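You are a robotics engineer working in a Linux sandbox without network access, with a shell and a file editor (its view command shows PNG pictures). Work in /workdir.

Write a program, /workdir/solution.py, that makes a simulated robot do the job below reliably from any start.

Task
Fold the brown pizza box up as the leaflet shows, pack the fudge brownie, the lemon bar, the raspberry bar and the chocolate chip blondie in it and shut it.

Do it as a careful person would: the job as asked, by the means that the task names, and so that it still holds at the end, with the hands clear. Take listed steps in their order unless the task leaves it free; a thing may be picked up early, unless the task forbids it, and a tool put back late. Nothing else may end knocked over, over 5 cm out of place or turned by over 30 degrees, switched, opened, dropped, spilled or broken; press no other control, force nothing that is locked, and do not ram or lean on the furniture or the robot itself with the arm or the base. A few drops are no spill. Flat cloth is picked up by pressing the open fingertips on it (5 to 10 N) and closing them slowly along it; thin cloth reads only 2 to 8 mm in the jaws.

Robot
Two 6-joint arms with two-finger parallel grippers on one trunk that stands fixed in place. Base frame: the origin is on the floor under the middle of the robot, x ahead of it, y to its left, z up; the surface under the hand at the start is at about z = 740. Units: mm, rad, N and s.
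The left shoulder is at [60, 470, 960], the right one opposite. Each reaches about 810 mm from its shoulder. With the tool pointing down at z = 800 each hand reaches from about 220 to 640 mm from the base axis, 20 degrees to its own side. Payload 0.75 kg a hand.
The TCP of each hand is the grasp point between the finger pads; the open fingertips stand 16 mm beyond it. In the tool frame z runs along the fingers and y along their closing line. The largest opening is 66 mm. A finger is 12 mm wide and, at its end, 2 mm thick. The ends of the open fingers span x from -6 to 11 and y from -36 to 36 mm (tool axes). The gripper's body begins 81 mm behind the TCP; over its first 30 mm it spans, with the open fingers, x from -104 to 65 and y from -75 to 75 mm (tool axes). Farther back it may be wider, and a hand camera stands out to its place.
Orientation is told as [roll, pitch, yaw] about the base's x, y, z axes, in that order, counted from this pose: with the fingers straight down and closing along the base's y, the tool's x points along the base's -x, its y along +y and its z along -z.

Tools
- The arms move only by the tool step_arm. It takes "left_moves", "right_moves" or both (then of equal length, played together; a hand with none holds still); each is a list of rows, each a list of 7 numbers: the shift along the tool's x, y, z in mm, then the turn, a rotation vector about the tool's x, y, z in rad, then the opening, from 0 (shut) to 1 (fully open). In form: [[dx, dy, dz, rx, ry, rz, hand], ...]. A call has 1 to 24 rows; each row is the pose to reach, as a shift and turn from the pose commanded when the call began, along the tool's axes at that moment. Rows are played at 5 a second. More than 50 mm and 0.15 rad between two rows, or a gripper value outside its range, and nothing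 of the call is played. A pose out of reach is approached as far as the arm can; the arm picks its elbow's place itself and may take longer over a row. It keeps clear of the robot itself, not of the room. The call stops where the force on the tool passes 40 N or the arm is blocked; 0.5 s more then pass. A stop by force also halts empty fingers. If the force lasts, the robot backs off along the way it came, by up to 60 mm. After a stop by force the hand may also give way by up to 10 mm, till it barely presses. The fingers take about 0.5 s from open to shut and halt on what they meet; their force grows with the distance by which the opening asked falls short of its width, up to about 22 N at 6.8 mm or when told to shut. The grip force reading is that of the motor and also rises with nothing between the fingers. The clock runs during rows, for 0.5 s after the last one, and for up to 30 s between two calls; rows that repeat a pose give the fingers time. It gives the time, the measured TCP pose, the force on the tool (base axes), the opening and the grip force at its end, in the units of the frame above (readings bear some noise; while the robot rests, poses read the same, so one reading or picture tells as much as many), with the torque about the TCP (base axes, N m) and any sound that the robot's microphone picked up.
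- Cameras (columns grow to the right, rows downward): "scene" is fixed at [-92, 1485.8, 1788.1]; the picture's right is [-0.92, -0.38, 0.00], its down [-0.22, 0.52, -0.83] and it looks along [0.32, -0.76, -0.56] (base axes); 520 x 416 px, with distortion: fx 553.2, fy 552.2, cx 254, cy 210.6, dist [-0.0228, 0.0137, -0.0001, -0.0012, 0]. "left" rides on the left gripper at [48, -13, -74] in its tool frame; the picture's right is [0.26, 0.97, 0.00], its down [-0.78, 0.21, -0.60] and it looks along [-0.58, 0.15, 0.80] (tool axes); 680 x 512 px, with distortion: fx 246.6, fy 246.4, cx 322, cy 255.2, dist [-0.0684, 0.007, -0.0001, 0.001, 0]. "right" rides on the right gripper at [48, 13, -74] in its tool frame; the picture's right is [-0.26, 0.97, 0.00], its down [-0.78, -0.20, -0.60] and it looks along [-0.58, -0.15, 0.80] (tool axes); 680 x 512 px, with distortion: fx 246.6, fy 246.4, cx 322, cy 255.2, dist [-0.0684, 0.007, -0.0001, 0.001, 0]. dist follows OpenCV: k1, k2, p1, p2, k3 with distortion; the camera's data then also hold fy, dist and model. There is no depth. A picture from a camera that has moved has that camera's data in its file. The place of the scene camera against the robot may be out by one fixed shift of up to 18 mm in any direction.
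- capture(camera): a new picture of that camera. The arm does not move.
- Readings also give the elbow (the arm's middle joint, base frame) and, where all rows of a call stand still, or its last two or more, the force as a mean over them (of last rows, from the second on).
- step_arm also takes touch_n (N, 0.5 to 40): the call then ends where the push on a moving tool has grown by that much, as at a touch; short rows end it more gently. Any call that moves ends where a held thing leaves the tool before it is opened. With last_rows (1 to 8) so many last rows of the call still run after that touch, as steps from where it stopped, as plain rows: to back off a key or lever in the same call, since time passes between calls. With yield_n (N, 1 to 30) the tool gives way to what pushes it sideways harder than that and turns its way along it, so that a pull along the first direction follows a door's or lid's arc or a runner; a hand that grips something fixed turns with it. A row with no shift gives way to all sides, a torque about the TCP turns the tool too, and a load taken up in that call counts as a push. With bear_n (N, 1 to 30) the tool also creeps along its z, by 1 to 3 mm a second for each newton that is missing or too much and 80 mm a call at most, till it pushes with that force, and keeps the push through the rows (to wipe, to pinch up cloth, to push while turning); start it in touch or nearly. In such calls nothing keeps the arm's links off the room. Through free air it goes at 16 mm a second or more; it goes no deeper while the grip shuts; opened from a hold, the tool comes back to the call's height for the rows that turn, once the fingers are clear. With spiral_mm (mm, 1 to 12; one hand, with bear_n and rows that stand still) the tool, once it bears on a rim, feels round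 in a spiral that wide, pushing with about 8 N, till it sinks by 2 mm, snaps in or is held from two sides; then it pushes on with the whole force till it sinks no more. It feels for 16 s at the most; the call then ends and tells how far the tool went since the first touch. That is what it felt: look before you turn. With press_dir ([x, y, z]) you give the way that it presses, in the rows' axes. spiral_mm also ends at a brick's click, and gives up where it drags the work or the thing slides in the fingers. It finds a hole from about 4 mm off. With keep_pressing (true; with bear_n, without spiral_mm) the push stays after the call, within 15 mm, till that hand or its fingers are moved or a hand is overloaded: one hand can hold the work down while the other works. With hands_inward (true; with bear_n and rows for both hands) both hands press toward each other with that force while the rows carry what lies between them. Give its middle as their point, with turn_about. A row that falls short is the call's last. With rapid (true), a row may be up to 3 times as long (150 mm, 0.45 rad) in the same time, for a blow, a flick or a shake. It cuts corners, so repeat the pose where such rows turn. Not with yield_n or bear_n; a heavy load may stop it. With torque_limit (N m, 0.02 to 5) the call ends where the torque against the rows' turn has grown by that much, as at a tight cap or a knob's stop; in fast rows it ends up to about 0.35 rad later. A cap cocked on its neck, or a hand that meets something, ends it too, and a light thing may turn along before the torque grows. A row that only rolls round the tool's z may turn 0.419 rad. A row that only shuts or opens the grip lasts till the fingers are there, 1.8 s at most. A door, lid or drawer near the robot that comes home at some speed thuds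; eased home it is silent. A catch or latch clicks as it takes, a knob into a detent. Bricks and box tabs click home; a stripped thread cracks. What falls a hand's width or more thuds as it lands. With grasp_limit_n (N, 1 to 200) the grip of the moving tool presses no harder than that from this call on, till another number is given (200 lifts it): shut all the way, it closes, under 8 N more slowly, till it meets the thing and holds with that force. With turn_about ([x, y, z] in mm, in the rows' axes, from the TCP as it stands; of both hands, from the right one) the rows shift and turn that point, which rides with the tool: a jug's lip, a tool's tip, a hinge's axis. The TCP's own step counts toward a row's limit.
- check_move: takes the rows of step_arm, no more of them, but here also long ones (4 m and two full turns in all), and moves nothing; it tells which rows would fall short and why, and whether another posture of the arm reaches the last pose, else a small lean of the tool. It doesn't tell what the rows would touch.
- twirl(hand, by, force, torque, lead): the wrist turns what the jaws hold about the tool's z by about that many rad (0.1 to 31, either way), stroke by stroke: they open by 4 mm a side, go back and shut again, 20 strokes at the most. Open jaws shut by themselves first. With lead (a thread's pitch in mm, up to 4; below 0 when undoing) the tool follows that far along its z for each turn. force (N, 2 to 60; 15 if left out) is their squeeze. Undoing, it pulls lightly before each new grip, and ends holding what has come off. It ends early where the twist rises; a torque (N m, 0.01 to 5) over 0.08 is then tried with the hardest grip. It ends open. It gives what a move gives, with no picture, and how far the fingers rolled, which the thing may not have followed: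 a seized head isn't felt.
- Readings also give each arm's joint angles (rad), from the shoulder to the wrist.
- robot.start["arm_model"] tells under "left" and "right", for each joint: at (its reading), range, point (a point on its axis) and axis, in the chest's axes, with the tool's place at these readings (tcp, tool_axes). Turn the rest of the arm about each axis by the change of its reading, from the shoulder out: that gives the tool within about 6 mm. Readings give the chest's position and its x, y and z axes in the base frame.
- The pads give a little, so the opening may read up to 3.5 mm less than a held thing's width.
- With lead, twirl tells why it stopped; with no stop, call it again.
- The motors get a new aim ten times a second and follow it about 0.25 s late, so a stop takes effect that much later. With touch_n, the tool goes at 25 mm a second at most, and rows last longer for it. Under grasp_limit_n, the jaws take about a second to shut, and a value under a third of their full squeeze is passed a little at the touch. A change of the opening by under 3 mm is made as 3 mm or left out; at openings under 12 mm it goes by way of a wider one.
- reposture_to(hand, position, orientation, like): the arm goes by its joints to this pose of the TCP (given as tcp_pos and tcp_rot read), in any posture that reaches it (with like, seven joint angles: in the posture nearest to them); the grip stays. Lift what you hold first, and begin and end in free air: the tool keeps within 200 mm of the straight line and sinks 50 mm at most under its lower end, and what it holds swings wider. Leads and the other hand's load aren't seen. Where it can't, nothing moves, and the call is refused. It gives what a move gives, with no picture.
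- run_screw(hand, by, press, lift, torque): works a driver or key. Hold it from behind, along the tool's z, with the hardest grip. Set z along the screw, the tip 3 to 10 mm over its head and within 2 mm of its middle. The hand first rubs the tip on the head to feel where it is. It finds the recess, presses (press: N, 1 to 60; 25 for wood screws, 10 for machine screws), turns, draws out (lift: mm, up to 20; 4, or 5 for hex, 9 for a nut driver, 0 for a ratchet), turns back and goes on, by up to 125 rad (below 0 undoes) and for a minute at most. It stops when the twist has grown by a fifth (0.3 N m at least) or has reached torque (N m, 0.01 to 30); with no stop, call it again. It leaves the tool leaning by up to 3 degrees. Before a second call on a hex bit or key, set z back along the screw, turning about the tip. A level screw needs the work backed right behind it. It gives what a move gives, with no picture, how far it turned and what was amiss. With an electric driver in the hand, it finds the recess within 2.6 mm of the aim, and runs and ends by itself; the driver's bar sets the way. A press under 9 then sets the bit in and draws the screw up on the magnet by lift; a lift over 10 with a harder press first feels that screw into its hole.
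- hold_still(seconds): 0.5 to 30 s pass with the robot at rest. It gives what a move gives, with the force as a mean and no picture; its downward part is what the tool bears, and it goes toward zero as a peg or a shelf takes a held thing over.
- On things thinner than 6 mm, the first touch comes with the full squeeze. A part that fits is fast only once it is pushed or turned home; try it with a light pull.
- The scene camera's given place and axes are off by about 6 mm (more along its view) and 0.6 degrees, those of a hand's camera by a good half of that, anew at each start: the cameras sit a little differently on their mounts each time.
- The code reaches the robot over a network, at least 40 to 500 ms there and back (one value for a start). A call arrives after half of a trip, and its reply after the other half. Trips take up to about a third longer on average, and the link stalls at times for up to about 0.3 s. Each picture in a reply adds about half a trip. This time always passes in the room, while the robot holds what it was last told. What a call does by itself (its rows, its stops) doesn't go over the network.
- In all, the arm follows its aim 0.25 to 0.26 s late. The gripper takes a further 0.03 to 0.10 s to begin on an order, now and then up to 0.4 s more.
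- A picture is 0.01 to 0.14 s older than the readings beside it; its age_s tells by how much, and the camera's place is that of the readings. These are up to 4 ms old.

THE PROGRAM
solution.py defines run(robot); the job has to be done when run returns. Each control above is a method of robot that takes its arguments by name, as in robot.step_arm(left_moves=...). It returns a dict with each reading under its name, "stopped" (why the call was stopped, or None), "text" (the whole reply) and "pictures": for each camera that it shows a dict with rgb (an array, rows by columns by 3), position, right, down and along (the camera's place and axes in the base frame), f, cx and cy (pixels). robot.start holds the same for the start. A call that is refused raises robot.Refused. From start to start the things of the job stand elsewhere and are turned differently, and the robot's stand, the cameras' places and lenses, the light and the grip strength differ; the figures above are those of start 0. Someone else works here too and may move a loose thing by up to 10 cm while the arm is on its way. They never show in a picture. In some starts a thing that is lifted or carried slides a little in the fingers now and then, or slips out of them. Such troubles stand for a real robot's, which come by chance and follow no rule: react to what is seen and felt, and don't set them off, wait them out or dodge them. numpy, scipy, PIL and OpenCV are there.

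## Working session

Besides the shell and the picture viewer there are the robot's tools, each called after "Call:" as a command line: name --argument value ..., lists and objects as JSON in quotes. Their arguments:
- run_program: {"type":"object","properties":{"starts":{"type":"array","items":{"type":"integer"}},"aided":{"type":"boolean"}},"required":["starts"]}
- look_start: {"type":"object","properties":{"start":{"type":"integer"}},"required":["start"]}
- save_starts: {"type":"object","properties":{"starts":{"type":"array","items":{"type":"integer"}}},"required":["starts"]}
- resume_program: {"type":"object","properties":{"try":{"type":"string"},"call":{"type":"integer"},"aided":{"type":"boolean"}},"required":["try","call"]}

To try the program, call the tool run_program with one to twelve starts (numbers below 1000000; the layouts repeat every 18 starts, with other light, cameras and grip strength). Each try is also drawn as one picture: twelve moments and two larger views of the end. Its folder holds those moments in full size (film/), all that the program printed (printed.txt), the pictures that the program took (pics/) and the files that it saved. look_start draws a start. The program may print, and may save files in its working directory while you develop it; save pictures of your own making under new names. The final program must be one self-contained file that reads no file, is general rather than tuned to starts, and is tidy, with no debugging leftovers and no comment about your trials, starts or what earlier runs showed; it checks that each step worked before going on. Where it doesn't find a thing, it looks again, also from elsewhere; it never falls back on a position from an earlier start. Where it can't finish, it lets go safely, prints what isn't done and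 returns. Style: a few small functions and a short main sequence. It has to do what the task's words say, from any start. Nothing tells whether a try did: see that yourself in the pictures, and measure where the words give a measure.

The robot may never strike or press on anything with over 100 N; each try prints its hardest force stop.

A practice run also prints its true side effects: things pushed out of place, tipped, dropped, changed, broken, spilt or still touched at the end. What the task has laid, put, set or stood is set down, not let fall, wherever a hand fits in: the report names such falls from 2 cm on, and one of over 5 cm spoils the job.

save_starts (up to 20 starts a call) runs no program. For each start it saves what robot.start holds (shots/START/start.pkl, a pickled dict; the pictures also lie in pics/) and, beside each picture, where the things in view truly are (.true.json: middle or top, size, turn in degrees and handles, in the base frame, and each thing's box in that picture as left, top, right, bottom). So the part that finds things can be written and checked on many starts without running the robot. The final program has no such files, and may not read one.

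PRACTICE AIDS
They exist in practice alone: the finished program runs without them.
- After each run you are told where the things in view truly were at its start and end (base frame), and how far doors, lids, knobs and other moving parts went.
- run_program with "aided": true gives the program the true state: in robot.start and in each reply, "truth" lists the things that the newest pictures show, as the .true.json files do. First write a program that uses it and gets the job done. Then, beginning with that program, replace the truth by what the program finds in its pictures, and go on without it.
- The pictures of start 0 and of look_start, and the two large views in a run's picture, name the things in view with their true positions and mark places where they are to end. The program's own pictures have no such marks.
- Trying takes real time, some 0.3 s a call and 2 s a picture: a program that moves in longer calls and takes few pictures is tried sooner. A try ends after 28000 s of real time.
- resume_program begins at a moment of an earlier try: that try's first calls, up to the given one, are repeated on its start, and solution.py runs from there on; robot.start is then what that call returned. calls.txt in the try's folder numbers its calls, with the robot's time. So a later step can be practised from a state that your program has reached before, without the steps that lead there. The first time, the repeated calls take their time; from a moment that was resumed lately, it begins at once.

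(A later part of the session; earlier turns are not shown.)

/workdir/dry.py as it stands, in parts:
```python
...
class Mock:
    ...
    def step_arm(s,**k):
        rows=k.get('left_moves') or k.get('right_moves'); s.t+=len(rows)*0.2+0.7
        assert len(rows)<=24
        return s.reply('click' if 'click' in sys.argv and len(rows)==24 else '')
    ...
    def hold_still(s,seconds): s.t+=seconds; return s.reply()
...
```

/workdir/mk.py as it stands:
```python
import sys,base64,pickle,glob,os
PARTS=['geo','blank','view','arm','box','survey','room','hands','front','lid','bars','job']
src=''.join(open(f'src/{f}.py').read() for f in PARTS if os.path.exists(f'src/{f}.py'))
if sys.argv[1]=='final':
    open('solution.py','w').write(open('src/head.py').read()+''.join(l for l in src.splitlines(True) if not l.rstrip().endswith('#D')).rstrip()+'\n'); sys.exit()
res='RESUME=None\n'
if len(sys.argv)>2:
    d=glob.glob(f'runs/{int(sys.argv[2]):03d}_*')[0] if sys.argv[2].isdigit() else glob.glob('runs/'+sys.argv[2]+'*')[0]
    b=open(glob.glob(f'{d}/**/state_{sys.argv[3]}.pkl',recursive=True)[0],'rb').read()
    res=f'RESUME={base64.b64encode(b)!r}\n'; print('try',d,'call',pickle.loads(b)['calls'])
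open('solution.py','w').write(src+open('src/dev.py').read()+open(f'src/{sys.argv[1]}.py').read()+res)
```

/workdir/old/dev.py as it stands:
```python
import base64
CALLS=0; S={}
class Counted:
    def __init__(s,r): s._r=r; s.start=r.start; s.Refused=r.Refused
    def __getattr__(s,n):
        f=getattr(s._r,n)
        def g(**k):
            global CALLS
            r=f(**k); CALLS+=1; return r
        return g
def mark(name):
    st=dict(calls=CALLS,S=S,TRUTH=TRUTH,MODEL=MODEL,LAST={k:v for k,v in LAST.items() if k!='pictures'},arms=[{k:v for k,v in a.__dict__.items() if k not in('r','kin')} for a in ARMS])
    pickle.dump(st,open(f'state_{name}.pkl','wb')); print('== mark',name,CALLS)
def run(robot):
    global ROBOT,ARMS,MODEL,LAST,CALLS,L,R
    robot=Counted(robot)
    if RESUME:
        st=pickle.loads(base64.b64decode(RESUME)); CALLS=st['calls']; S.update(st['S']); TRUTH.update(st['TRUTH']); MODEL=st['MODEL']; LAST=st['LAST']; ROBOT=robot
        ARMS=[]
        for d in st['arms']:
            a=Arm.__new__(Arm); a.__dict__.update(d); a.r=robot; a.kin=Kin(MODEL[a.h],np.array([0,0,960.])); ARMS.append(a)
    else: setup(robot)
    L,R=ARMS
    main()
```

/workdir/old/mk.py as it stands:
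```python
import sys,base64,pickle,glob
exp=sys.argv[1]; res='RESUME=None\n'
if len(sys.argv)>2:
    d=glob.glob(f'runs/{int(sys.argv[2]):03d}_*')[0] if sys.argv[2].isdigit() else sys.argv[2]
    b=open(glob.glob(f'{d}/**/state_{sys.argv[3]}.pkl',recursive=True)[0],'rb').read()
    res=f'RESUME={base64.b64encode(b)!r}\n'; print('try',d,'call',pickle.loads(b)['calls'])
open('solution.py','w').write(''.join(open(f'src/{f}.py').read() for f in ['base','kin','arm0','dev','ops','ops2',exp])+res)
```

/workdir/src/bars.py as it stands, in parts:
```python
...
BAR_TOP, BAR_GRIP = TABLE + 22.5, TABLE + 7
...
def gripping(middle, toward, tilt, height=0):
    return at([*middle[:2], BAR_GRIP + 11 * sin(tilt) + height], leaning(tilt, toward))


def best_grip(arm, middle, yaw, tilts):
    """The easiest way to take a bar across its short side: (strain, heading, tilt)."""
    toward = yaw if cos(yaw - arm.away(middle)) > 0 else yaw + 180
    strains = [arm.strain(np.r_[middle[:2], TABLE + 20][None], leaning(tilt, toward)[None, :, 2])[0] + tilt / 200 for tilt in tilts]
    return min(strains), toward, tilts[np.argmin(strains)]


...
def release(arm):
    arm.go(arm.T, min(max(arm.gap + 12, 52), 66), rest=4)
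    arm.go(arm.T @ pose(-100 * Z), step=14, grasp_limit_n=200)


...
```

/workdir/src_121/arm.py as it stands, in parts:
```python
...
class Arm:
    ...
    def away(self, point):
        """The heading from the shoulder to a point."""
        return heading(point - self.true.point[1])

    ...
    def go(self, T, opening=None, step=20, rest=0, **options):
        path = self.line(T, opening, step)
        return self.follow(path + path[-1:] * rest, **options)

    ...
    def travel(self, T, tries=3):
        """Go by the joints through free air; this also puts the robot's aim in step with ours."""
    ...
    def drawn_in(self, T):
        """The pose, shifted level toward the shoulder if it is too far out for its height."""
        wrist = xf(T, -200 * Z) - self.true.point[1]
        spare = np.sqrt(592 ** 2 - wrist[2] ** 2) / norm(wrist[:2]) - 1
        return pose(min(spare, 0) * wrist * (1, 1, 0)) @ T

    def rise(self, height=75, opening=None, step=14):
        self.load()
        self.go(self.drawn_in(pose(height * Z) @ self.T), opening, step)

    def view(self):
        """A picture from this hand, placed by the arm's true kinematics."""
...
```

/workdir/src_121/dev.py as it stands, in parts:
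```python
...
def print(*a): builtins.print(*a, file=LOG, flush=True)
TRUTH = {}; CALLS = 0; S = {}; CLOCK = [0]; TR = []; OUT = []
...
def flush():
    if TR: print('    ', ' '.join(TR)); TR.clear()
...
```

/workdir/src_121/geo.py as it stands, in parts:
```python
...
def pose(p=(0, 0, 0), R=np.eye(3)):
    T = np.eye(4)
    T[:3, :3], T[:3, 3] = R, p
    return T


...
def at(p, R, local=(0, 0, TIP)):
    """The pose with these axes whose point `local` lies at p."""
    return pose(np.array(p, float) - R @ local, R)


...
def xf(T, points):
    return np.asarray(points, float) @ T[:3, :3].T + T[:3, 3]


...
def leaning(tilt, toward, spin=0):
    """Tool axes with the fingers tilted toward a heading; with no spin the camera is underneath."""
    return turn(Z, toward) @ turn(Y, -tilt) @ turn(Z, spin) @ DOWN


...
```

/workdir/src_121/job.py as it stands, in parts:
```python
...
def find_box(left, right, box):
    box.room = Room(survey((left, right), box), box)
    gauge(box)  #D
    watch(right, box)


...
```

```bash
cd /workdir && ls runs/122_start19 | head -20; grep -n "V = dict" -A8 runs/122_start19/solution.py 2>/dev/null | cut -c1-400; for d in runs/123_start30 runs/123_start32; do echo == $d; grep -E "^ +[a-z]:|bar$|brownie$" $d/log.txt | cut -c1-100; done | tail -n +15; grep -h "!" runs/122_start19/log.txt | grep "stopped" | cut -c1-220 | sed 's/! [0-9]*//' | sort | uniq -c
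```

```text
calls.txt
film
film.png
log.txt
pics
printed.txt
solution.py
1770:    V = dict(a=lambda: (jaw([43.6] * 2), jaw([40.4] * 4), hold(), jaw([40.4] * 2)),
1771-             b=lambda: (jaw(40.4), hold(), jaw([40.4] * 2)),
1772-             c=lambda: (jaw([43.6] * 2), jaw([40.4] * 2, dz=-1.5), hold(), jaw([40.4] * 2)),
1773-             d=lambda: (jaw([40.4] * 4, dz=-1.5), hold(), jaw([40.4] * 2)),
1774-             e=lambda: (jaw([40.4], grasp_limit_n=1), hold(), jaw([40.4] * 2)),
1775-             f=lambda: (jaw([40.4], grasp_limit_n=8), hold(), jaw([40.4] * 2)))
1776-    for name, count in (('lemon bar', 5), ('fudge brownie', 2)):
1777-        R.travel(R.drawn_in(at((500, -140, 1000), leaning(32, R.away(np.array((500, -140, 1000))), 160)))); R.go(R.T, 66, grasp_limit_n=200); R.view()
1778-        middle = where(name)[0]; strain, toward, tilt = best_grip(R, *where(name), (20, 26, 32, 38))
     h: 0>37.4/4.3(2.8) h>37.4/3.7(1.5) L>37.2/3.6(2.6)
     h: 0>37.0/3.8(2.6) h>37.0/3.4(1.5) L>37.0/4.2(2.6)
     h: 0>36.3/4.9(3.2) h>36.3/5.5(1.5) L>36.3/5.3(2.5)
     h: 0>36.9/3.3(2.6) h>36.8/3.5(1.5) L>36.8/4.0(2.5)
     j: 38>38.2/1.0(2.1) h>38.2/1.4(1.6) L>38.2/1.5(2.5)
     j: 38>38.2/0.0(2.0) h>38.2/0.0(1.6) L>38.2/0.1(2.5)
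     j: 38>38.2/0.1(2.1) h>38.2/0.1(1.5) L>38.2/0.0(2.5)
     j: 38>38.2/0.0(2.1) h>38.2/0.1(1.5) L>38.2/0.1(2.5)
fudge brownie
     g: 0>38.1/2.6(3.0) h>38.1/2.7(1.5) L>38.1/2.9(2.4)
     g: 0>37.4/3.9(3.3) h>37.4/2.9(1.6) L>37.4/3.4(2.5)
     i: 39>38.4/2.4!(1.4) h>38.4/3.2(1.6) L>38.4/2.6(2.5)
     i: 39>39.0/2.4!(2.1) h>39.0/2.1(1.5) L>39.0/1.6(2.5)
     k: 37>39.3/2.1(2.7) h>39.3/2.0(1.5) L>38.5/2.0(2.5)
     k: 37>37.9/3.2(3.0) h>37.9/2.7(1.4) L>37.9/2.6(2.6)
     h: 0>37.0/3.8(3.0) h>37.0/3.9(1.5) L>37.0/4.5(2.5)
     h: 0>37.0/3.8(2.5) h>37.2/3.4(1.6) L>37.0/4.0(2.5)
     j: 38>37.9/2.9!(2.1) h>37.9/3.2(1.5) L>37.9/3.5(2.5)
     j: 38>38.9/2.5(2.1) h>38.9/2.8(1.5) L>38.9/2.2(2.5)
lemon bar
     g: 0>41.2/3.2(2.5) h>41.2/3.8(1.5) L>41.2/3.5(2.5)
     g: 0>41.2/2.6(2.5) h>41.2/2.4(1.4) L>41.2/3.0(2.5)
     i: 39>40.5/8.2(2.3) h>40.5/7.2(1.5) L>40.4/8.5(2.5)
     i: 39>40.5/8.2(2.3) h>40.5/7.4(1.4) L>40.4/7.5(2.5)
     k: 37>41.4/2.3(2.6) h>41.4/3.0(1.5) L>41.4/3.1(2.4)
     k: 37>41.2/3.0(2.7) h>41.2/4.0(1.5) L>41.2/3.7(2.6)
     h: 0>40.9/5.3(2.5) h>40.9/5.1(1.5) L>40.9/5.4(2.6)
     h: 0>41.2/3.5(2.4) h>41.2/3.5(1.6) L>41.2/3.7(2.5)
     j: 38>40.0/10.0(2.3) h>40.0/10.5(1.5) L>40.0/10.5(2.4)
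     j: 38>40.0/10.7(2.1) h>40.0/10.8(1.6) L>40.0/10.9(2.5)
== runs/123_start32
raspberry bar
     g: 0>39.6/3.4(2.1) h>39.6/2.8(1.2) L>39.6/3.2(2.1)
     g: 0>39.1/3.9(2.8) h>39.1/3.6(1.2) L>39.1/3.9(2.1)
     g: 0>39.1/3.8(2.6) h>39.1/3.6(1.2) L>39.1/3.8(2.2)
     g: 0>39.1/3.9(2.7) h>38.9/3.3(1.1) L>38.9/3.7(2.2)
     i: 39>39.1/3.1!(1.3) h>39.1/2.8(1.2) L>39.1/2.9(2.1)
     i: 39>39.1/3.3(1.6) h>39.1/2.8(1.1) L>39.1/3.1(2.2)
     i: 39>39.1/3.3!(1.4) h>39.1/2.8(1.1) L>39.1/3.1(2.2)
     i: 39>39.1/2.9!(1.3) h>39.1/3.0(1.3) L>39.1/2.2(2.1)
     k: 37>38.9/3.9(2.7) h>38.9/3.9(1.1) L>38.9/3.4(2.1)
     k: 37>39.8/2.1(2.3) h>39.8/2.2(1.2) L>39.8/1.9(2.1)
     k: 37>39.1/2.9(2.1) h>39.1/2.4(1.2) L>39.1/3.1(2.1)
     k: 37>39.1/3.2(2.3) h>39.1/3.2(1.2) L>39.1/3.2(2.1)
     h: 0>38.6/4.0(2.2) h>38.6/3.7(1.2) L>38.6/4.1(2.1)
     h: 0>39.1/3.5(2.4) h>39.1/3.2(1.1) L>39.1/2.9(2.2)
     h: 0>38.6/3.9(2.2) h>38.6/3.8(1.1) L>38.6/4.2(2.2)
     h: 0>38.4/5.1(2.7) h>38.4/4.9(1.2) L>38.4/4.9(2.1)
     j: 38>37.0/1.8!(1.2) h>37.7/0.2(1.2) L>37.7/0.0(2.1)
     j: 38>37.7/0.0(1.7) h>37.7/0.1(1.2) L>37.7/0.1(2.1)
     j: 38>37.7/0.0(1.8) h>37.7/0.1(1.1) L>37.7/0.0(2.2)
     j: 38>37.7/0.0(1.8) h>37.7/0.1(1.1) L>37.7/0.1(2.2)
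fudge brownie
     g: 0>38.2/3.2(2.6) h>38.2/2.8(1.2) L>38.2/3.2(2.2)
     g: 0>37.7/4.4(2.7) h>37.7/3.4(1.1) L>37.5/4.0(2.2)
     i: 39>39.3/1.9(1.8) h>39.3/1.7(1.1) L>39.3/1.3(2.2)
     i: 39>39.1/0.1!(1.2) h>38.6/1.0(1.1) L>39.8/2.3(2.2)
     k: 37>39.1/2.4(2.8) h>39.1/1.8(1.1) L>38.4/3.4(2.7)
     k: 37>37.3/0.9!(2.7) h>37.7/1.8(1.1) L>37.7/2.0(2.2)
     h: 0>36.1/4.1(2.4) h>36.1/4.1(1.1) L>36.1/3.9(2.2)
     h: 0>36.1/3.2(2.4) h>36.3/4.3(1.1) L>36.1/3.6(2.2)
     j: 38>37.7/2.2!(1.7) h>37.7/2.0(1.2) L>37.7/2.3(2.2)
     j: 38>38.4/1.3(1.7) h>38.4/1.7(1.2) L>38.4/1.6(2.1)
lemon bar
     g: 0>41.4/2.7(2.1) h>41.4/3.1(1.2) L>41.4/3.3(2.1)
     g: 0>41.4/2.4(2.1) h>41.4/2.8(1.2) L>41.4/2.9(2.1)
     i: 39>40.7/7.9(1.9) h>40.7/7.0(1.2) L>40.7/7.9(2.1)
     i: 39>40.7/6.3(1.8) h>40.7/6.7(1.1) L>40.7/7.4(2.2)
     k: 37>41.4/2.9(2.2) h>41.4/3.5(1.1) L>41.4/3.4(2.2)
     k: 37>41.4/2.8(2.2) h>41.4/2.6(1.1) L>41.4/2.2(2.2)
     h: 0>41.2/4.8(2.6) h>41.2/4.7(1.2) L>41.2/5.0(2.1)
     h: 0>41.4/3.1(2.1) h>41.4/2.7(1.2) L>41.4/2.6(2.2)
     j: 38>40.2/10.5(2.0) h>40.2/9.3(1.1) L>40.2/9.7(2.2)
     j: 38>40.2/9.8(2.0) h>40.2/10.0(1.1) L>40.2/10.6(2.2)
```

```bash
cd /workdir && grep -h "   !" runs/121_start*/log.txt runs/10[67]_start*/log.txt | sed 's/! [0-9]*//; s/row [0-9]*/row N/; s/at [0-9]* N/at X N/' | cut -c1-220 | sort | uniq -c | sort -rn | head -12; head -c 1500 runs/125_start23/calls.txt | tail -c 700; echo; sed -n '60,75p' runs/125_start23/calls.txt | cut -c1-200; grep -h -o "grip[0-9.]*/[0-9.]*\|ras([^)]*) [a-z]*\[[^]]*\]" runs/10[67]_start*/log.txt | head -40
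```

```text
     95     ['stopped in row N (left hand): the held thing left the tool; ']
     51     ['stopped in row N (left hand): the force on the tool passed its limit at X N ; ']
     13     ['heard: click, click']
     11     ['stopped in row N (right hand): the held thing left the tool; ']
      2     ['stopped in row N (right hand): the force on the tool passed its limit at X N ; ']
      1     ['heard: click, click', 'stopped in row N (left hand): the held thing left the tool; ']
      1     ["right hand out of reach, : row N (row 2: the arm would meet the robot's body; short by 9.0 mm and 0.0 rad)"]
      1     ["right hand out of reach, : row N (row 2: the arm would meet the robot's body; short by 5.0 mm and 0.0 rad)"]
      1     ["right hand out of reach, : row N (row 2: the arm can't take that pose from this posture; short by 8.0 mm and 0.017 rad)"]
      1     ["right hand out of reach, : row N (row 2: the arm can't take that pose from this posture; short by 6.0 mm and 0.0 rad)"]
      1     ["right hand out of reach, : row N (row 15: the arm can't take that pose from this posture; short by 8.0 mm and 0.017 rad)"]
      1     ["left hand out of reach, : row N (row 6: the arm can't take that pose from this posture; short by 4.0 mm and 0.07 rad)"]
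ure
42 49.1 s reposture_to
43 49.9 s step_arm
44 51.9 s reposture_to
45 52.7 s step_arm
46 52.8 s capture
47 56.3 s reposture_to
48 57.9 s step_arm
49 59.7 s step_arm
50 60.9 s step_arm
51 63.2 s step_arm
52 64.5 s hold_still
53 66.8 s step_arm
54 68.0 s hold_still
55 69.4 s step_arm
56 70.2 s reposture_to
57 71.5 s step_arm
58 73.7 s step_arm
59 74.9 s hold_still
60 77.1 s step_arm
61 78.3 s hold_still
62 79.8 s step_arm
63 80.6 s reposture_to
64 81.8 s step_arm
65 84.1 s step_arm
66 85.3 s hold_still
67 87.5 s step_arm
68 88.7 s hold_still
69 90.1 s step_arm
70 91.0 s reposture_to
71 92.0 s step_arm
72 94.2 s step_arm
73 95.4 s hold_still
74 97.6 s step_arm
75 98.8 s hold_still
76 100.3 s 
60 77.1 s step_arm
61 78.3 s hold_still
62 79.8 s step_arm
63 80.6 s reposture_to
64 81.8 s step_arm
65 84.1 s step_arm
66 85.3 s hold_still
67 87.5 s step_arm
68 88.7 s hold_still
69 90.1 s step_arm
70 91.0 s reposture_to
71 92.0 s step_arm
72 94.2 s step_arm
73 95.4 s hold_still
74 97.6 s step_arm
75 98.8 s hold_still
ras(486,-250,160 0.90/0.79 e0,0,0 z754) grip[g35 F2 ]
ras(487,-249,158 0.81/0.69 e0,0,-2 z754) grip[g34 F3 ]
ras(419,-241,2 0.91/0.67 e1,0,-0 z754) grip[g40 F2 ]
ras(282,-48,20 0.91/0.86 e-1,-0,0 z750) grip[g39 F4 ]
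ras(482,-188,3 0.90/0.79 e0,0,-1 z754) grip[g37 F0 ]
ras(280,-50,18 0.84/0.77 e-0,-2,-2 z750) grip[g34 F5 ]
ras(279,-48,18 0.76/0.70 e-1,-1,-0 z750) grip[g33 F5 ]
ras(278,-44,18 0.75/0.68 e-2,1,-0 z750) grip[g33 F5 ]
ras(276,-39,18 0.73/0.67 e-2,2,-0 z750) grip[g33 F3 ]
ras(275,-35,18 0.73/0.69 e-2,0,-0 z750) grip[g33 F5 ]
ras(274,-31,18 0.73/0.69 e-2,1,-0 z750) grip[g33 F4 ]
ras(273,-29,18 0.72/0.67 e-1,0,-0 z750) grip[g32 F4 ]
ras(271,-24,18 0.73/0.66 e-2,2,-0 z750) grip[g32 F2 ]
ras(270,-21,18 0.73/0.67 e-1,0,-0 z750) grip[g32 F3 ]
ras(269,-17,18 0.71/0.66 e-1,0,-0 z750) grip[g32 F4 ]
ras(267,-11,18 0.72/0.64 e-2,2,-0 z750) grip[g32 F4 ]
ras(265,-5,18 0.71/0.66 e-3,3,-0 z750) grip[g32 F5 ]
ras(264,-1,18 0.72/0.66 e-3,1,-0 z750) grip[g32 F4 ]
ras(570,-234,-6 0.88/0.71 e-2,-1,-1 z754) grip[g39 F2 ]
ras(303,-34,18 0.91/0.84 e-2,1,-2 z750) grip[g38 F4 ]
ras(417,-277,86 0.88/0.77 e-1,1,0 z754) grip[g37 F1 ]
ras(279,-41,18 0.84/0.78 e-2,-0,-2 z750) grip[g35 F2 ]
ras(278,-38,18 0.79/0.72 e-2,1,0 z750) grip[g34 F3 ]
ras(277,-35,18 0.78/0.73 e-3,1,0 z750) grip[g35 F4 ]
ras(276,-31,18 0.79/0.70 e-2,1,-0 z750) grip[g34 F2 ]
ras(274,-27,18 0.76/0.69 e-3,-0,-0 z750) grip[g34 F2 ]
ras(272,-22,18 0.76/0.69 e-3,2,-0 z750) grip[g33 F5 ]
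ras(271,-18,18 0.75/0.68 e-3,3,-0 z750) grip[g33 F1 ]
ras(269,-13,18 0.73/0.69 e-3,2,-0 z750) grip[g33 F1 ]
ras(268,-9,18 0.75/0.69 e-2,1,0 z750) grip[g33 F4 ]
ras(267,-5,18 0.74/0.68 e-3,2,-0 z750) grip[g33 F4 ]
```

```bash
cd /workdir && cat > src/e6.py <<'EOF'
PATIENCE = 1
def where(name):
    t = TRUTH[name]; return xf(inv(S['gauge']), np.array(t['centre'], float)) * (1, 1, 0) + BAR_TOP * Z, t['yaw'] + 90
def main():
    find_box(L, R, box)
    rb = R.robot
    def rep(tag, r, t):
        TR.append('%s%.1f/%.1f%s%s' % (tag, r['right_finger_gap'], r['right_grasp_force'], '!' if r['stopped'] else '', '(%.1f)' % (CLOCK[0] - t) if tag == '>' else ''))
    def jaw(gaps, tag=None, **k):
        t = CLOCK[0]
        r = rb.step_arm(right_moves=[[0, 0, 0, 0, 0, 0, float(g) / 66] for g in gaps], **k)
        if tag: rep(tag, r, t)
        return r['right_finger_gap']
    def hold():
        rep('h', rb.hold_still(seconds=0.8), 0)
    name = 'fudge brownie'
    R.travel(R.drawn_in(at((500, -140, 1000), leaning(32, R.away(np.array((500, -140, 1000))), 160)))); R.go(R.T, 66, grasp_limit_n=200); R.view()
    middle = where(name)[0]; strain, toward, tilt = best_grip(R, *where(name), (8, 14, 20, 26, 32, 38))
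    T = gripping(middle, toward, tilt, 3)
    print(name); R.travel(gripping(middle, toward, tilt, 40) @ pose(-85 * Z)); R.go(T @ pose(-30 * Z), 64); R.go(T, step=6)
    jaw([0] * 5, grasp_limit_n=2)
    for s in np.arange(43, 51.1, 0.5):
        for rows in (1, 5, 1, 5):
            jaw([57] * 2, grasp_limit_n=200)
            TR.append('| %.1f r%d' % (jaw([s] * 2), rows)); jaw([0] * rows, '>', grasp_limit_n=1); hold()
        flush()
    jaw([57] * 2); R.opening = 57; release(R); R.rise(60); flush()
EOF
python mk.py e6 && echo ok
```

```text
ok
```

Call:
run_program --starts '[23,30]' --aided true

```text
start 23: the program ran to its end; ended at 445 s after 326 calls; force stops 0; side effects: none; picture: runs/126_start23/film.png
truly, at the start (base frame, mm): brown pizza box middle [328.0, 285.0, 741.0], turned 12.0 degrees; fudge brownie middle [584.0, -174.0, 754.0], turned 98.0 degrees; brown pizza box inside top [327.0, 286.0, 743.0], turned 12.0 degrees; lemon bar middle [578.0, -99.0, 754.0], turned 96.0 degrees; raspberry bar middle [475.0, -184.0, 754.0], turned 94.0 degrees; chocolate chip blondie middle [468.0, -109.0, 754.0], turned 92.0 degrees; brown pizza box front wall middle [354.0, 164.0, 741.0], turned to -0.0 degrees (shut 90.0, open 0.0); brown pizza box wall top middle [360.0, 135.0, 741.0], turned to -0.0 degrees (shut 90.0, open 0.0); brown pizza box inner wall middle [366.0, 106.0, 741.0], turned to -0.0 degrees (shut 90.0, open 0.0); brown pizza box right front ear middle [469.0, 190.0, 741.0], turned to -0.0 degrees (shut 90.0, open 0.0); brown pizza box left front ear middle [238.0, 140.0, 741.0], turned to -0.0 degrees (shut 90.0, open 0.0); brown pizza box right side middle [443.0, 310.0, 741.0], turned to 0.0 degrees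 (shut 90.0, open 0.0); brown pizza box left side middle [212.0, 260.0, 741.0], turned to -0.0 degrees (shut 90.0, open 0.0); brown pizza box back wall middle [302.0, 405.0, 741.0], turned to -0.0 degrees (shut 90.0, open 0.0); brown pizza box right back ear middle [417.0, 429.0, 741.0], turned to 0.0 degrees (shut 90.0, open 0.0); brown pizza box left back ear middle [187.0, 380.0, 741.0], turned to 0.0 degrees (shut 90.0, open 0.0)
truly, at the end (base frame, mm): brown pizza box middle [328.0, 285.0, 741.0], turned 12.0 degrees; fudge brownie middle [595.0, -174.0, 754.0], turned 98.0 degrees; brown pizza box inside top [327.0, 286.0, 743.0], turned 12.0 degrees; lemon bar middle [577.0, -99.0, 754.0], turned 96.0 degrees; raspberry bar middle [475.0, -184.0, 754.0], turned 94.0 degrees; chocolate chip blondie middle [468.0, -109.0, 754.0], turned 92.0 degrees; small baking sheet middle [526.0, -141.0, 746.0], turned 95.0 degrees; travel cap middle [535.0, -310.0, 761.0], turned -90.0 degrees; bottle collar middle [450.0, -295.0, 752.0], turned -90.0 degrees; training bottle middle [435.0, -390.0, 789.0], turned -90.0 degrees; air vent middle [360.0, -295.0, 751.0], turned -90.0 degrees; name band middle [535.0, -405.0, 749.0], turned -90.0 degrees; brown pizza box right lid wing middle [382.0, 547.0, 741.0], turned to 0.0 degrees (shut 90.0, open 0.0); brown pizza box lid middle [277.0, 521.0, 741.0], turned to -0.0 degrees (shut 90.0, open 0.0); bottle nipple middle [350.0, -380.0, 758.0], turned -90.0 degrees; brown pizza box right back ear middle [417.0, 429.0, 741.0], turned to 0.0 degrees (shut 90.0, open 0.0)
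truly, parts that move: brown pizza box front wall turns from 90 (shut) to 0 (open) degrees: -0 at the start, -0 to -0 on the way, -0 at the end; brown pizza box wall top turns from 90 (shut) to 0 (open) degrees: -0 at the start, -0 to -0 on the way, -0 at the end; brown pizza box inner wall turns from 90 (shut) to 0 (open) degrees: -0 at the start, -0 to -0 on the way, -0 at the end; brown pizza box right front ear turns from 90 (shut) to 0 (open) degrees: -0 at the start, -0 to -0 on the way, -0 at the end; brown pizza box left front ear turns from 90 (shut) to 0 (open) degrees: -0 at the start, -0 to -0 on the way, -0 at the end; brown pizza box right side turns from 90 (shut) to 0 (open) degrees: 0 at the start, 0 to 0 on the way, 0 at the end; brown pizza box left side turns from 90 (shut) to 0 (open) degrees: -0 at the start, -0 to -0 on the way, -0 at the end; brown pizza box back wall turns from 90 (shut) to 0 (open) degrees: -0 at the start, -0 to -0 on the way, -0 at the end

start 30: the program ran to its end; ended at 547 s after 326 calls; force stops 0; side effects: none; picture: runs/126_start30/film.png
truly, at the start (base frame, mm): brown pizza box middle [507.0, 284.0, 741.0], turned -3.0 degrees; fudge brownie middle [387.0, -63.0, 754.0], turned -112.0 degrees; brown pizza box inside top [507.0, 286.0, 743.0], turned -3.0 degrees; lemon bar middle [355.0, -132.0, 754.0], turned -114.0 degrees; raspberry bar middle [486.0, -110.0, 754.0], turned -116.0 degrees; chocolate chip blondie middle [455.0, -178.0, 754.0], turned -118.0 degrees; brown pizza box left side middle [389.0, 291.0, 741.0], turned to 0.0 degrees (shut 90.0, open 0.0); brown pizza box front wall middle [499.0, 161.0, 741.0], turned to -0.0 degrees (shut 90.0, open 0.0); brown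 pizza box left front ear middle [382.0, 168.0, 741.0], turned to -0.0 degrees (shut 90.0, open 0.0); brown pizza box back wall middle [514.0, 407.0, 741.0], turned to -0.0 degrees (shut 90.0, open 0.0); brown pizza box left back ear middle [396.0, 413.0, 741.0], turned to 0.0 degrees (shut 90.0, open 0.0); brown pizza box wall top middle [498.0, 131.0, 741.0], turned to -0.0 degrees (shut 90.0, open 0.0); brown pizza box right side middle [625.0, 277.0, 741.0], turned to 0.0 degrees (shut 90.0, open 0.0); brown pizza box inner wall middle [496.0, 102.0, 741.0], turned to -0.0 degrees (shut 90.0, open 0.0); brown pizza box right front ear middle [617.0, 155.0, 741.0], turned to -0.0 degrees (shut 90.0, open 0.0); brown pizza box right back ear middle [631.0, 399.0, 741.0], turned to 0.0 degrees (shut 90.0, open 0.0)
truly, at the end (base frame, mm): brown pizza box middle [507.0, 284.0, 741.0], turned -3.0 degrees; fudge brownie middle [388.0, -66.0, 754.0], turned -112.0 degrees; brown pizza box inside top [507.0, 286.0, 743.0], turned -3.0 degrees; lemon bar middle [345.0, -120.0, 754.0], turned -117.0 degrees; raspberry bar middle [489.0, -75.0, 754.0], turned -126.0 degrees; chocolate chip blondie middle [450.0, -145.0, 754.0], turned -127.0 degrees; small baking sheet middle [413.0, -86.0, 746.0], turned -117.0 degrees; brown pizza box inner wall middle [496.0, 102.0, 741.0], turned to -0.0 degrees (shut 90.0, open 0.0); brown pizza box left front ear middle [382.0, 168.0, 741.0], turned to -0.0 degrees (shut 90.0, open 0.0); brown pizza box wall top middle [498.0, 131.0, 741.0], turned to -0.0 degrees (shut 90.0, open 0.0); air vent middle [410.0, -295.0, 751.0], turned -90.0 degrees; brown pizza box front wall middle [499.0, 161.0, 741.0], turned to -0.0 degrees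 (shut 90.0, open 0.0); bottle collar middle [500.0, -295.0, 752.0], turned -90.0 degrees; brown pizza box left lid wing middle [413.0, 535.0, 741.0], turned to 0.0 degrees (shut 90.0, open 0.0); brown pizza box left back ear middle [396.0, 413.0, 741.0], turned to 0.0 degrees (shut 90.0, open 0.0); handle ring middle [325.0, -350.0, 757.0], turned -90.0 degrees
truly, parts that move: brown pizza box left side turns from 90 (shut) to 0 (open) degrees: 0 at the start, 0 to 0 on the way, 0 at the end; brown pizza box front wall turns from 90 (shut) to 0 (open) degrees: -0 at the start, -0 to -0 on the way, -0 at the end; brown pizza box left front ear turns from 90 (shut) to 0 (open) degrees: -0 at the start, -0 to -0 on the way, -0 at the end; brown pizza box back wall turns from 90 (shut) to 0 (open) degrees: -0 at the start, -0 to -0 on the way, -0 at the end; brown pizza box left back ear turns from 90 (shut) to 0 (open) degrees: 0 at the start, 0 to 0 on the way, 0 at the end; brown pizza box wall top turns from 90 (shut) to 0 (open) degrees: -0 at the start, -0 to -0 on the way, -0 at the end; brown pizza box right side turns from 90 (shut) to 0 (open) degrees: 0 at the start, 0 to 0 on the way, 0 at the end; brown pizza box inner wall turns from 90 (shut) to 0 (open) degrees: -0 at the start, -0 to -0 on the way, -0 at the end
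```

```bash
cd /workdir; for s in 23 30; do echo == $s; cut -c1-200 runs/126_start$s/log.txt | tail -n +3; done
```

```text
== 23
fudge brownie
     | 42.8 r1 >39.2/1.5(1.0) h39.2/1.7 | 43.2 r5 >39.6/1.0(1.8) h39.6/1.1 | 42.8 r1 >40.0/0.9(1.0) h40.0/1.1 | 43.2 r5 >39.6/1.4(2.0) h39.6/1.6
     | 43.6 r1 >39.6/1.5(1.0) h39.6/0.6 | 43.6 r5 >40.0/0.8(1.8) h40.0/0.6 | 43.2 r1 >39.6/0.7(1.0) h39.6/1.6 | 43.6 r5 >40.0/0.9(1.9) h40.0/1.5
     | 44.0 r1 >40.0/1.2(1.0) h40.0/1.2 | 44.0 r5 >40.4/0.5(1.8) h40.4/0.4 | 44.4 r1 >40.8/1.0(1.0) h40.8/0.4 | 43.6 r5 >40.0/0.7(1.8) h40.0/0.7
     | 44.8 r1 >41.2/0.7(1.0) h41.2/0.9 | 44.4 r5 >40.8/0.9(1.9) h40.8/0.9 | 44.8 r1 >40.8/1.1(1.0) h40.8/0.2 | 44.8 r5 >37.6/2.4(2.4) h37.6/3.0
     | 44.8 r1 >40.8/0.1(1.0) h40.8/1.2 | 44.8 r5 >38.4/6.2(2.4) h37.2/3.5 | 45.2 r1 >41.6/1.0(1.0) h41.6/1.2 | 44.4 r5 >40.8/1.3(1.9) h40.8/1.0
     | 45.6 r1 >39.2/1.3(1.2) h39.2/1.4 | 45.2 r5 >38.0/2.3(1.9) h38.0/2.0 | 45.2 r1 >41.2/0.8(1.0) h41.2/1.2 | 45.2 r5 >35.2/1.8(2.5) h36.8/3.8
     | 45.6 r1 >39.2/1.3(1.2) h39.2/1.4 | 46.4 r5 >39.6/1.3(2.1) h39.6/1.4 | 45.6 r1 >39.2/1.6(1.2) h39.2/1.3 | 46.4 r5 >39.6/0.9(2.0) h39.6/1.2
     | 46.8 r1 >40.0/1.1(1.3) h40.0/1.1 | 46.0 r5 >39.6/1.4(2.0) h39.6/1.5 | 46.4 r1 >39.6/1.5(1.2) h39.6/1.1 | 46.8 r5 >40.0/0.5(2.0) h40.0/1.4
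     | 47.2 r1 >40.4/1.0(1.2) h40.4/0.6 | 47.2 r5 >40.8/0.9(2.0) h40.8/1.2 | 46.4 r1 >40.0/1.1(1.2) h40.0/1.1 | 46.8 r5 >40.0/0.9(2.0) h40.4/1.0
     | 47.2 r1 >40.8/0.9(1.3) h40.8/1.1 | 47.6 r5 >38.4/2.0(2.0) h38.4/2.2 | 47.2 r1 >40.8/0.7(1.2) h40.8/0.7 | 47.6 r5 >40.8/0.7(2.0) h40.8/0.3
     | 48.0 r1 >38.0/5.0(1.8) h37.2/3.7 | 48.4 r5 >38.0/2.4(2.0) h38.0/2.4 | 48.0 r1 >38.0/2.9(1.8) h38.0/2.3 | 48.0 r5 >41.2/0.7(2.1) h41.2/1.0
     | 48.0 r1 >38.8/4.8(1.2) h38.0/2.3 | 48.0 r5 >34.8/2.3(2.7) h36.8/3.7 | 48.8 r1 >39.2/3.7(1.2) h38.4/2.1 | 48.4 r5 >35.6/3.6(2.7) h36.8/3.5
     | 48.8 r1 >40.0/1.0(1.4) h40.0/0.5 | 49.2 r5 >39.6/1.5(2.6) h39.6/1.7 | 48.4 r1 >39.2/4.2(1.2) h38.4/2.2 | 49.2 r5 >39.6/1.0(2.2) h39.6/1.8
     | 49.6 r1 >40.0/0.9(1.4) h40.0/0.8 | 48.8 r5 >39.6/1.1(2.2) h39.6/1.4 | 49.6 r1 >40.0/1.5(1.4) h40.0/0.5 | 50.0 r5 >40.0/1.0(2.2) h40.0/1.3
     | 50.0 r1 >40.4/0.9(1.4) h40.4/1.2 | 50.4 r5 >40.8/0.7(2.3) h40.8/0.7 | 49.6 r1 >40.0/1.1(1.4) h40.0/1.3 | 50.0 r5 >40.0/0.7(2.2) h40.0/1.0
     | 50.4 r1 >40.4/0.5(1.4) h40.4/1.2 | 50.4 r5 >40.8/0.4(2.3) h40.8/0.3 | 50.8 r1 >40.8/0.7(1.4) h40.8/1.2 | 50.8 r5 >38.0/2.7(2.2) h38.0/2.4
     | 50.8 r1 >38.0/3.4(2.0) h37.6/2.9 | 50.8 r5 >36.8/3.4(2.9) h36.8/3.6 | 50.8 r1 >37.6/3.5(2.0) h37.2/2.9 | 51.2 r5 >38.4/2.4(2.2) h38.4/2.7
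== 30
fudge brownie
     | 42.6 r1 >40.0/1.4(1.4) h40.0/1.0 | 43.0 r5 >40.4/1.2(2.1) h40.6/1.0 | 42.6 r1 >37.9/2.1(1.8) h38.1/3.1 | 43.0 r5 >39.8/1.7(2.0) h39.8/1.6
     | 43.6 r1 >40.0/1.3(1.4) h40.0/1.1 | 43.0 r5 >39.8/1.7(2.2) h39.8/1.4 | 43.6 r1 >40.2/1.0(1.3) h40.2/1.2 | 43.2 r5 >39.8/1.9(2.1) h39.8/1.7
     | 43.6 r1 >40.2/1.5(1.3) h40.2/1.1 | 44.2 r5 >40.5/0.8(2.0) h40.5/1.3 | 43.5 r1 >40.0/1.5(1.3) h40.0/0.9 | 43.9 r5 >40.4/1.2(2.1) h40.4/1.2
     | 44.4 r1 >41.5/1.5(1.3) h41.7/0.9 | 44.5 r5 >36.0/0.8(2.7) h37.8/2.4 | 44.9 r1 >39.8/1.9(2.0) h39.8/1.3 | 44.7 r5 >36.1/7.9(2.9) h37.8/3.0
     | 45.0 r1 >39.8/1.7(1.2) h39.8/1.4 | 44.7 r5 >38.9/2.3(2.2) h38.9/2.5 | 44.9 r1 >41.1/0.6(1.2) h41.1/1.1 | 45.1 r5 >37.9/2.4(2.6) h38.1/2.3
     | 45.1 r1 >36.3/5.2(2.1) h37.8/2.9 | 46.0 r5 >40.5/1.8(2.4) h40.5/1.7 | 45.3 r1 >38.7/7.9(1.9) h37.9/3.0 | 45.0 r5 >40.6/1.0(2.7) h40.6/0.9
     | 45.6 r1 >38.1/8.0(1.9) h37.0/3.8 | 45.4 r5 >37.8/3.2(2.6) h37.8/3.3 | 45.9 r1 >39.6/1.3(1.5) h39.6/1.8 | 45.6 r5 >40.4/0.7(2.3) h40.4/1.1
     | 46.2 r1 >39.8/1.5(1.5) h39.8/1.7 | 46.6 r5 >40.2/1.6(2.3) h40.2/1.6 | 46.0 r1 >40.9/6.1(1.4) h37.4/3.5 | 46.6 r5 >40.0/1.0(2.4) h40.0/1.4
     | 47.1 r1 >40.4/0.9(1.4) h40.4/0.9 | 47.2 r5 >40.6/1.5(2.3) h40.6/0.9 | 46.6 r1 >40.2/1.2(1.5) h40.2/0.7 | 47.2 r5 >40.6/0.8(2.3) h40.6/1.4
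     | 47.5 r1 >40.8/0.3(2.0) h40.9/0.7 | 48.0 r5 >41.2/0.5(2.3) h41.2/0.9 | 47.2 r1 >40.6/0.9(1.5) h40.6/0.7 | 47.7 r5 >40.9/0.8(2.2) h40.9/0.2
     | 47.5 r1 >37.0/0.7(2.0) h38.1/2.8 | 48.0 r5 >37.8/2.9(2.8) h38.1/3.1 | 48.0 r1 >41.2/1.0(1.6) h37.0/8.3 | 47.9 r5 >38.5/1.5(3.0) h38.9/2.4
     | 48.9 r1 >37.5/2.3(2.4) h37.9/2.6 | 48.8 r5 >40.4/1.1(2.2) h40.4/2.0 | 48.3 r1 >38.5/4.4(2.0) h37.0/4.0 | 48.3 r5 >36.1/5.0(3.0) h37.4/2.7
     | 48.8 r1 >38.2/10.1(2.3) h37.8/2.7 | 48.9 r5 >39.6/1.3(2.5) h39.6/1.5 | 48.8 r1 >40.4/1.1(1.9) h40.4/1.5 | 49.2 r5 >39.9/1.3(2.5) h39.9/1.2
     | 49.8 r1 >40.2/0.7(1.7) h40.2/1.4 | 49.0 r5 >39.8/1.8(2.5) h39.8/1.4 | 49.6 r1 >40.9/0.9(1.5) h40.9/1.3 | 49.0 r5 >39.8/1.5(2.5) h39.8/1.8
     | 49.6 r1 >40.0/1.6(1.7) h40.0/1.1 | 49.9 r5 >41.2/0.7(2.5) h41.2/1.1 | 50.2 r1 >40.6/1.1(1.6) h40.6/0.5 | 49.5 r5 >40.0/1.3(2.5) h40.0/1.5
     | 50.1 r1 >40.4/1.0(1.7) h40.4/0.4 | 50.2 r5 >40.6/0.6(2.5) h40.6/0.4 | 50.7 r1 >37.6/8.1(2.3) h38.1/2.8 | 49.9 r5 >36.8/5.1(2.8) h37.6/3.2
     | 50.7 r1 >40.9/0.0(1.7) h40.9/1.1 | 50.9 r5 >38.5/1.1(3.0) h38.9/2.6 | 50.9 r1 >41.1/0.8(1.7) h39.8/1.4 | 50.9 r5 >41.1/0.8(2.5) h41.1/0.4
```

```bash
cd /workdir && cat > src/e6.py <<'EOF'
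PATIENCE = 1
def where(name):
    t = TRUTH[name]; return xf(inv(S['gauge']), np.array(t['centre'], float)) * (1, 1, 0) + BAR_TOP * Z, t['yaw'] + 90
def main():
    find_box(L, R, box)
    rng = np.random.default_rng(1)
    R.travel(R.drawn_in(at((500, -140, 1000), leaning(32, R.away(np.array((500, -140, 1000))), 160)))); R.go(R.T, 66, grasp_limit_n=200); R.view()
    for name, count, limit in (('raspberry bar', 16, 1), ('lemon bar', 2, 1), ('chocolate chip blondie', 2, 3)):
        print(name); middle, yaw = where(name); strain, toward, tilt = best_grip(R, middle, yaw, (8, 14, 20, 26, 32, 38))
        R.travel(gripping(middle, toward, tilt, 40) @ pose(-85 * Z)); R.go(gripping(middle, toward, tilt, 30), 64)
        for k in range(count):
            R.view(); here, yaw = where(name)
            T = gripping(here, toward + (yaw - toward + 90) % 180 - 90 + rng.uniform(-3, 3), tilt, 1) @ pose(rng.uniform(-3, 3) * Y)
            R.go(T, 60, step=6, grasp_limit_n=200)
            s = (43.4, 46.6)[k % 2]
            for _ in range(5):
                R.go(R.T, 50, rest=1); R.go(R.T, s, rest=1); TR.append('%.1f/%.1f' % (R.gap, R.squeeze))
                if abs(R.gap - s) < 0.5: break
            R.go(R.T, 0, rest=4, grasp_limit_n=limit); TR.append('> %.1f/%.1f' % (R.gap, R.squeeze))
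            R.go(pose(32 * Z) @ T, step=10); R.go(pose(32 * Z + 40 * Y) @ T, step=18); R.go(pose(32 * Z) @ T, step=18); R.view()
            TR.append(f"up{TRUTH[name]['centre'][2]:.0f} {R.gap:.1f}/{R.squeeze:.1f} |")
            back = gripping(middle, toward, tilt, 1)
            R.go(pose(6 * Z) @ back, step=10); R.go(back, step=3); R.go(R.T, 56, rest=4); R.go(pose(30 * Z) @ R.T, step=10)
            if k % 2: flush()
        R.rise(60); flush()
EOF
python mk.py e6 && echo ok
```

```text
ok
```

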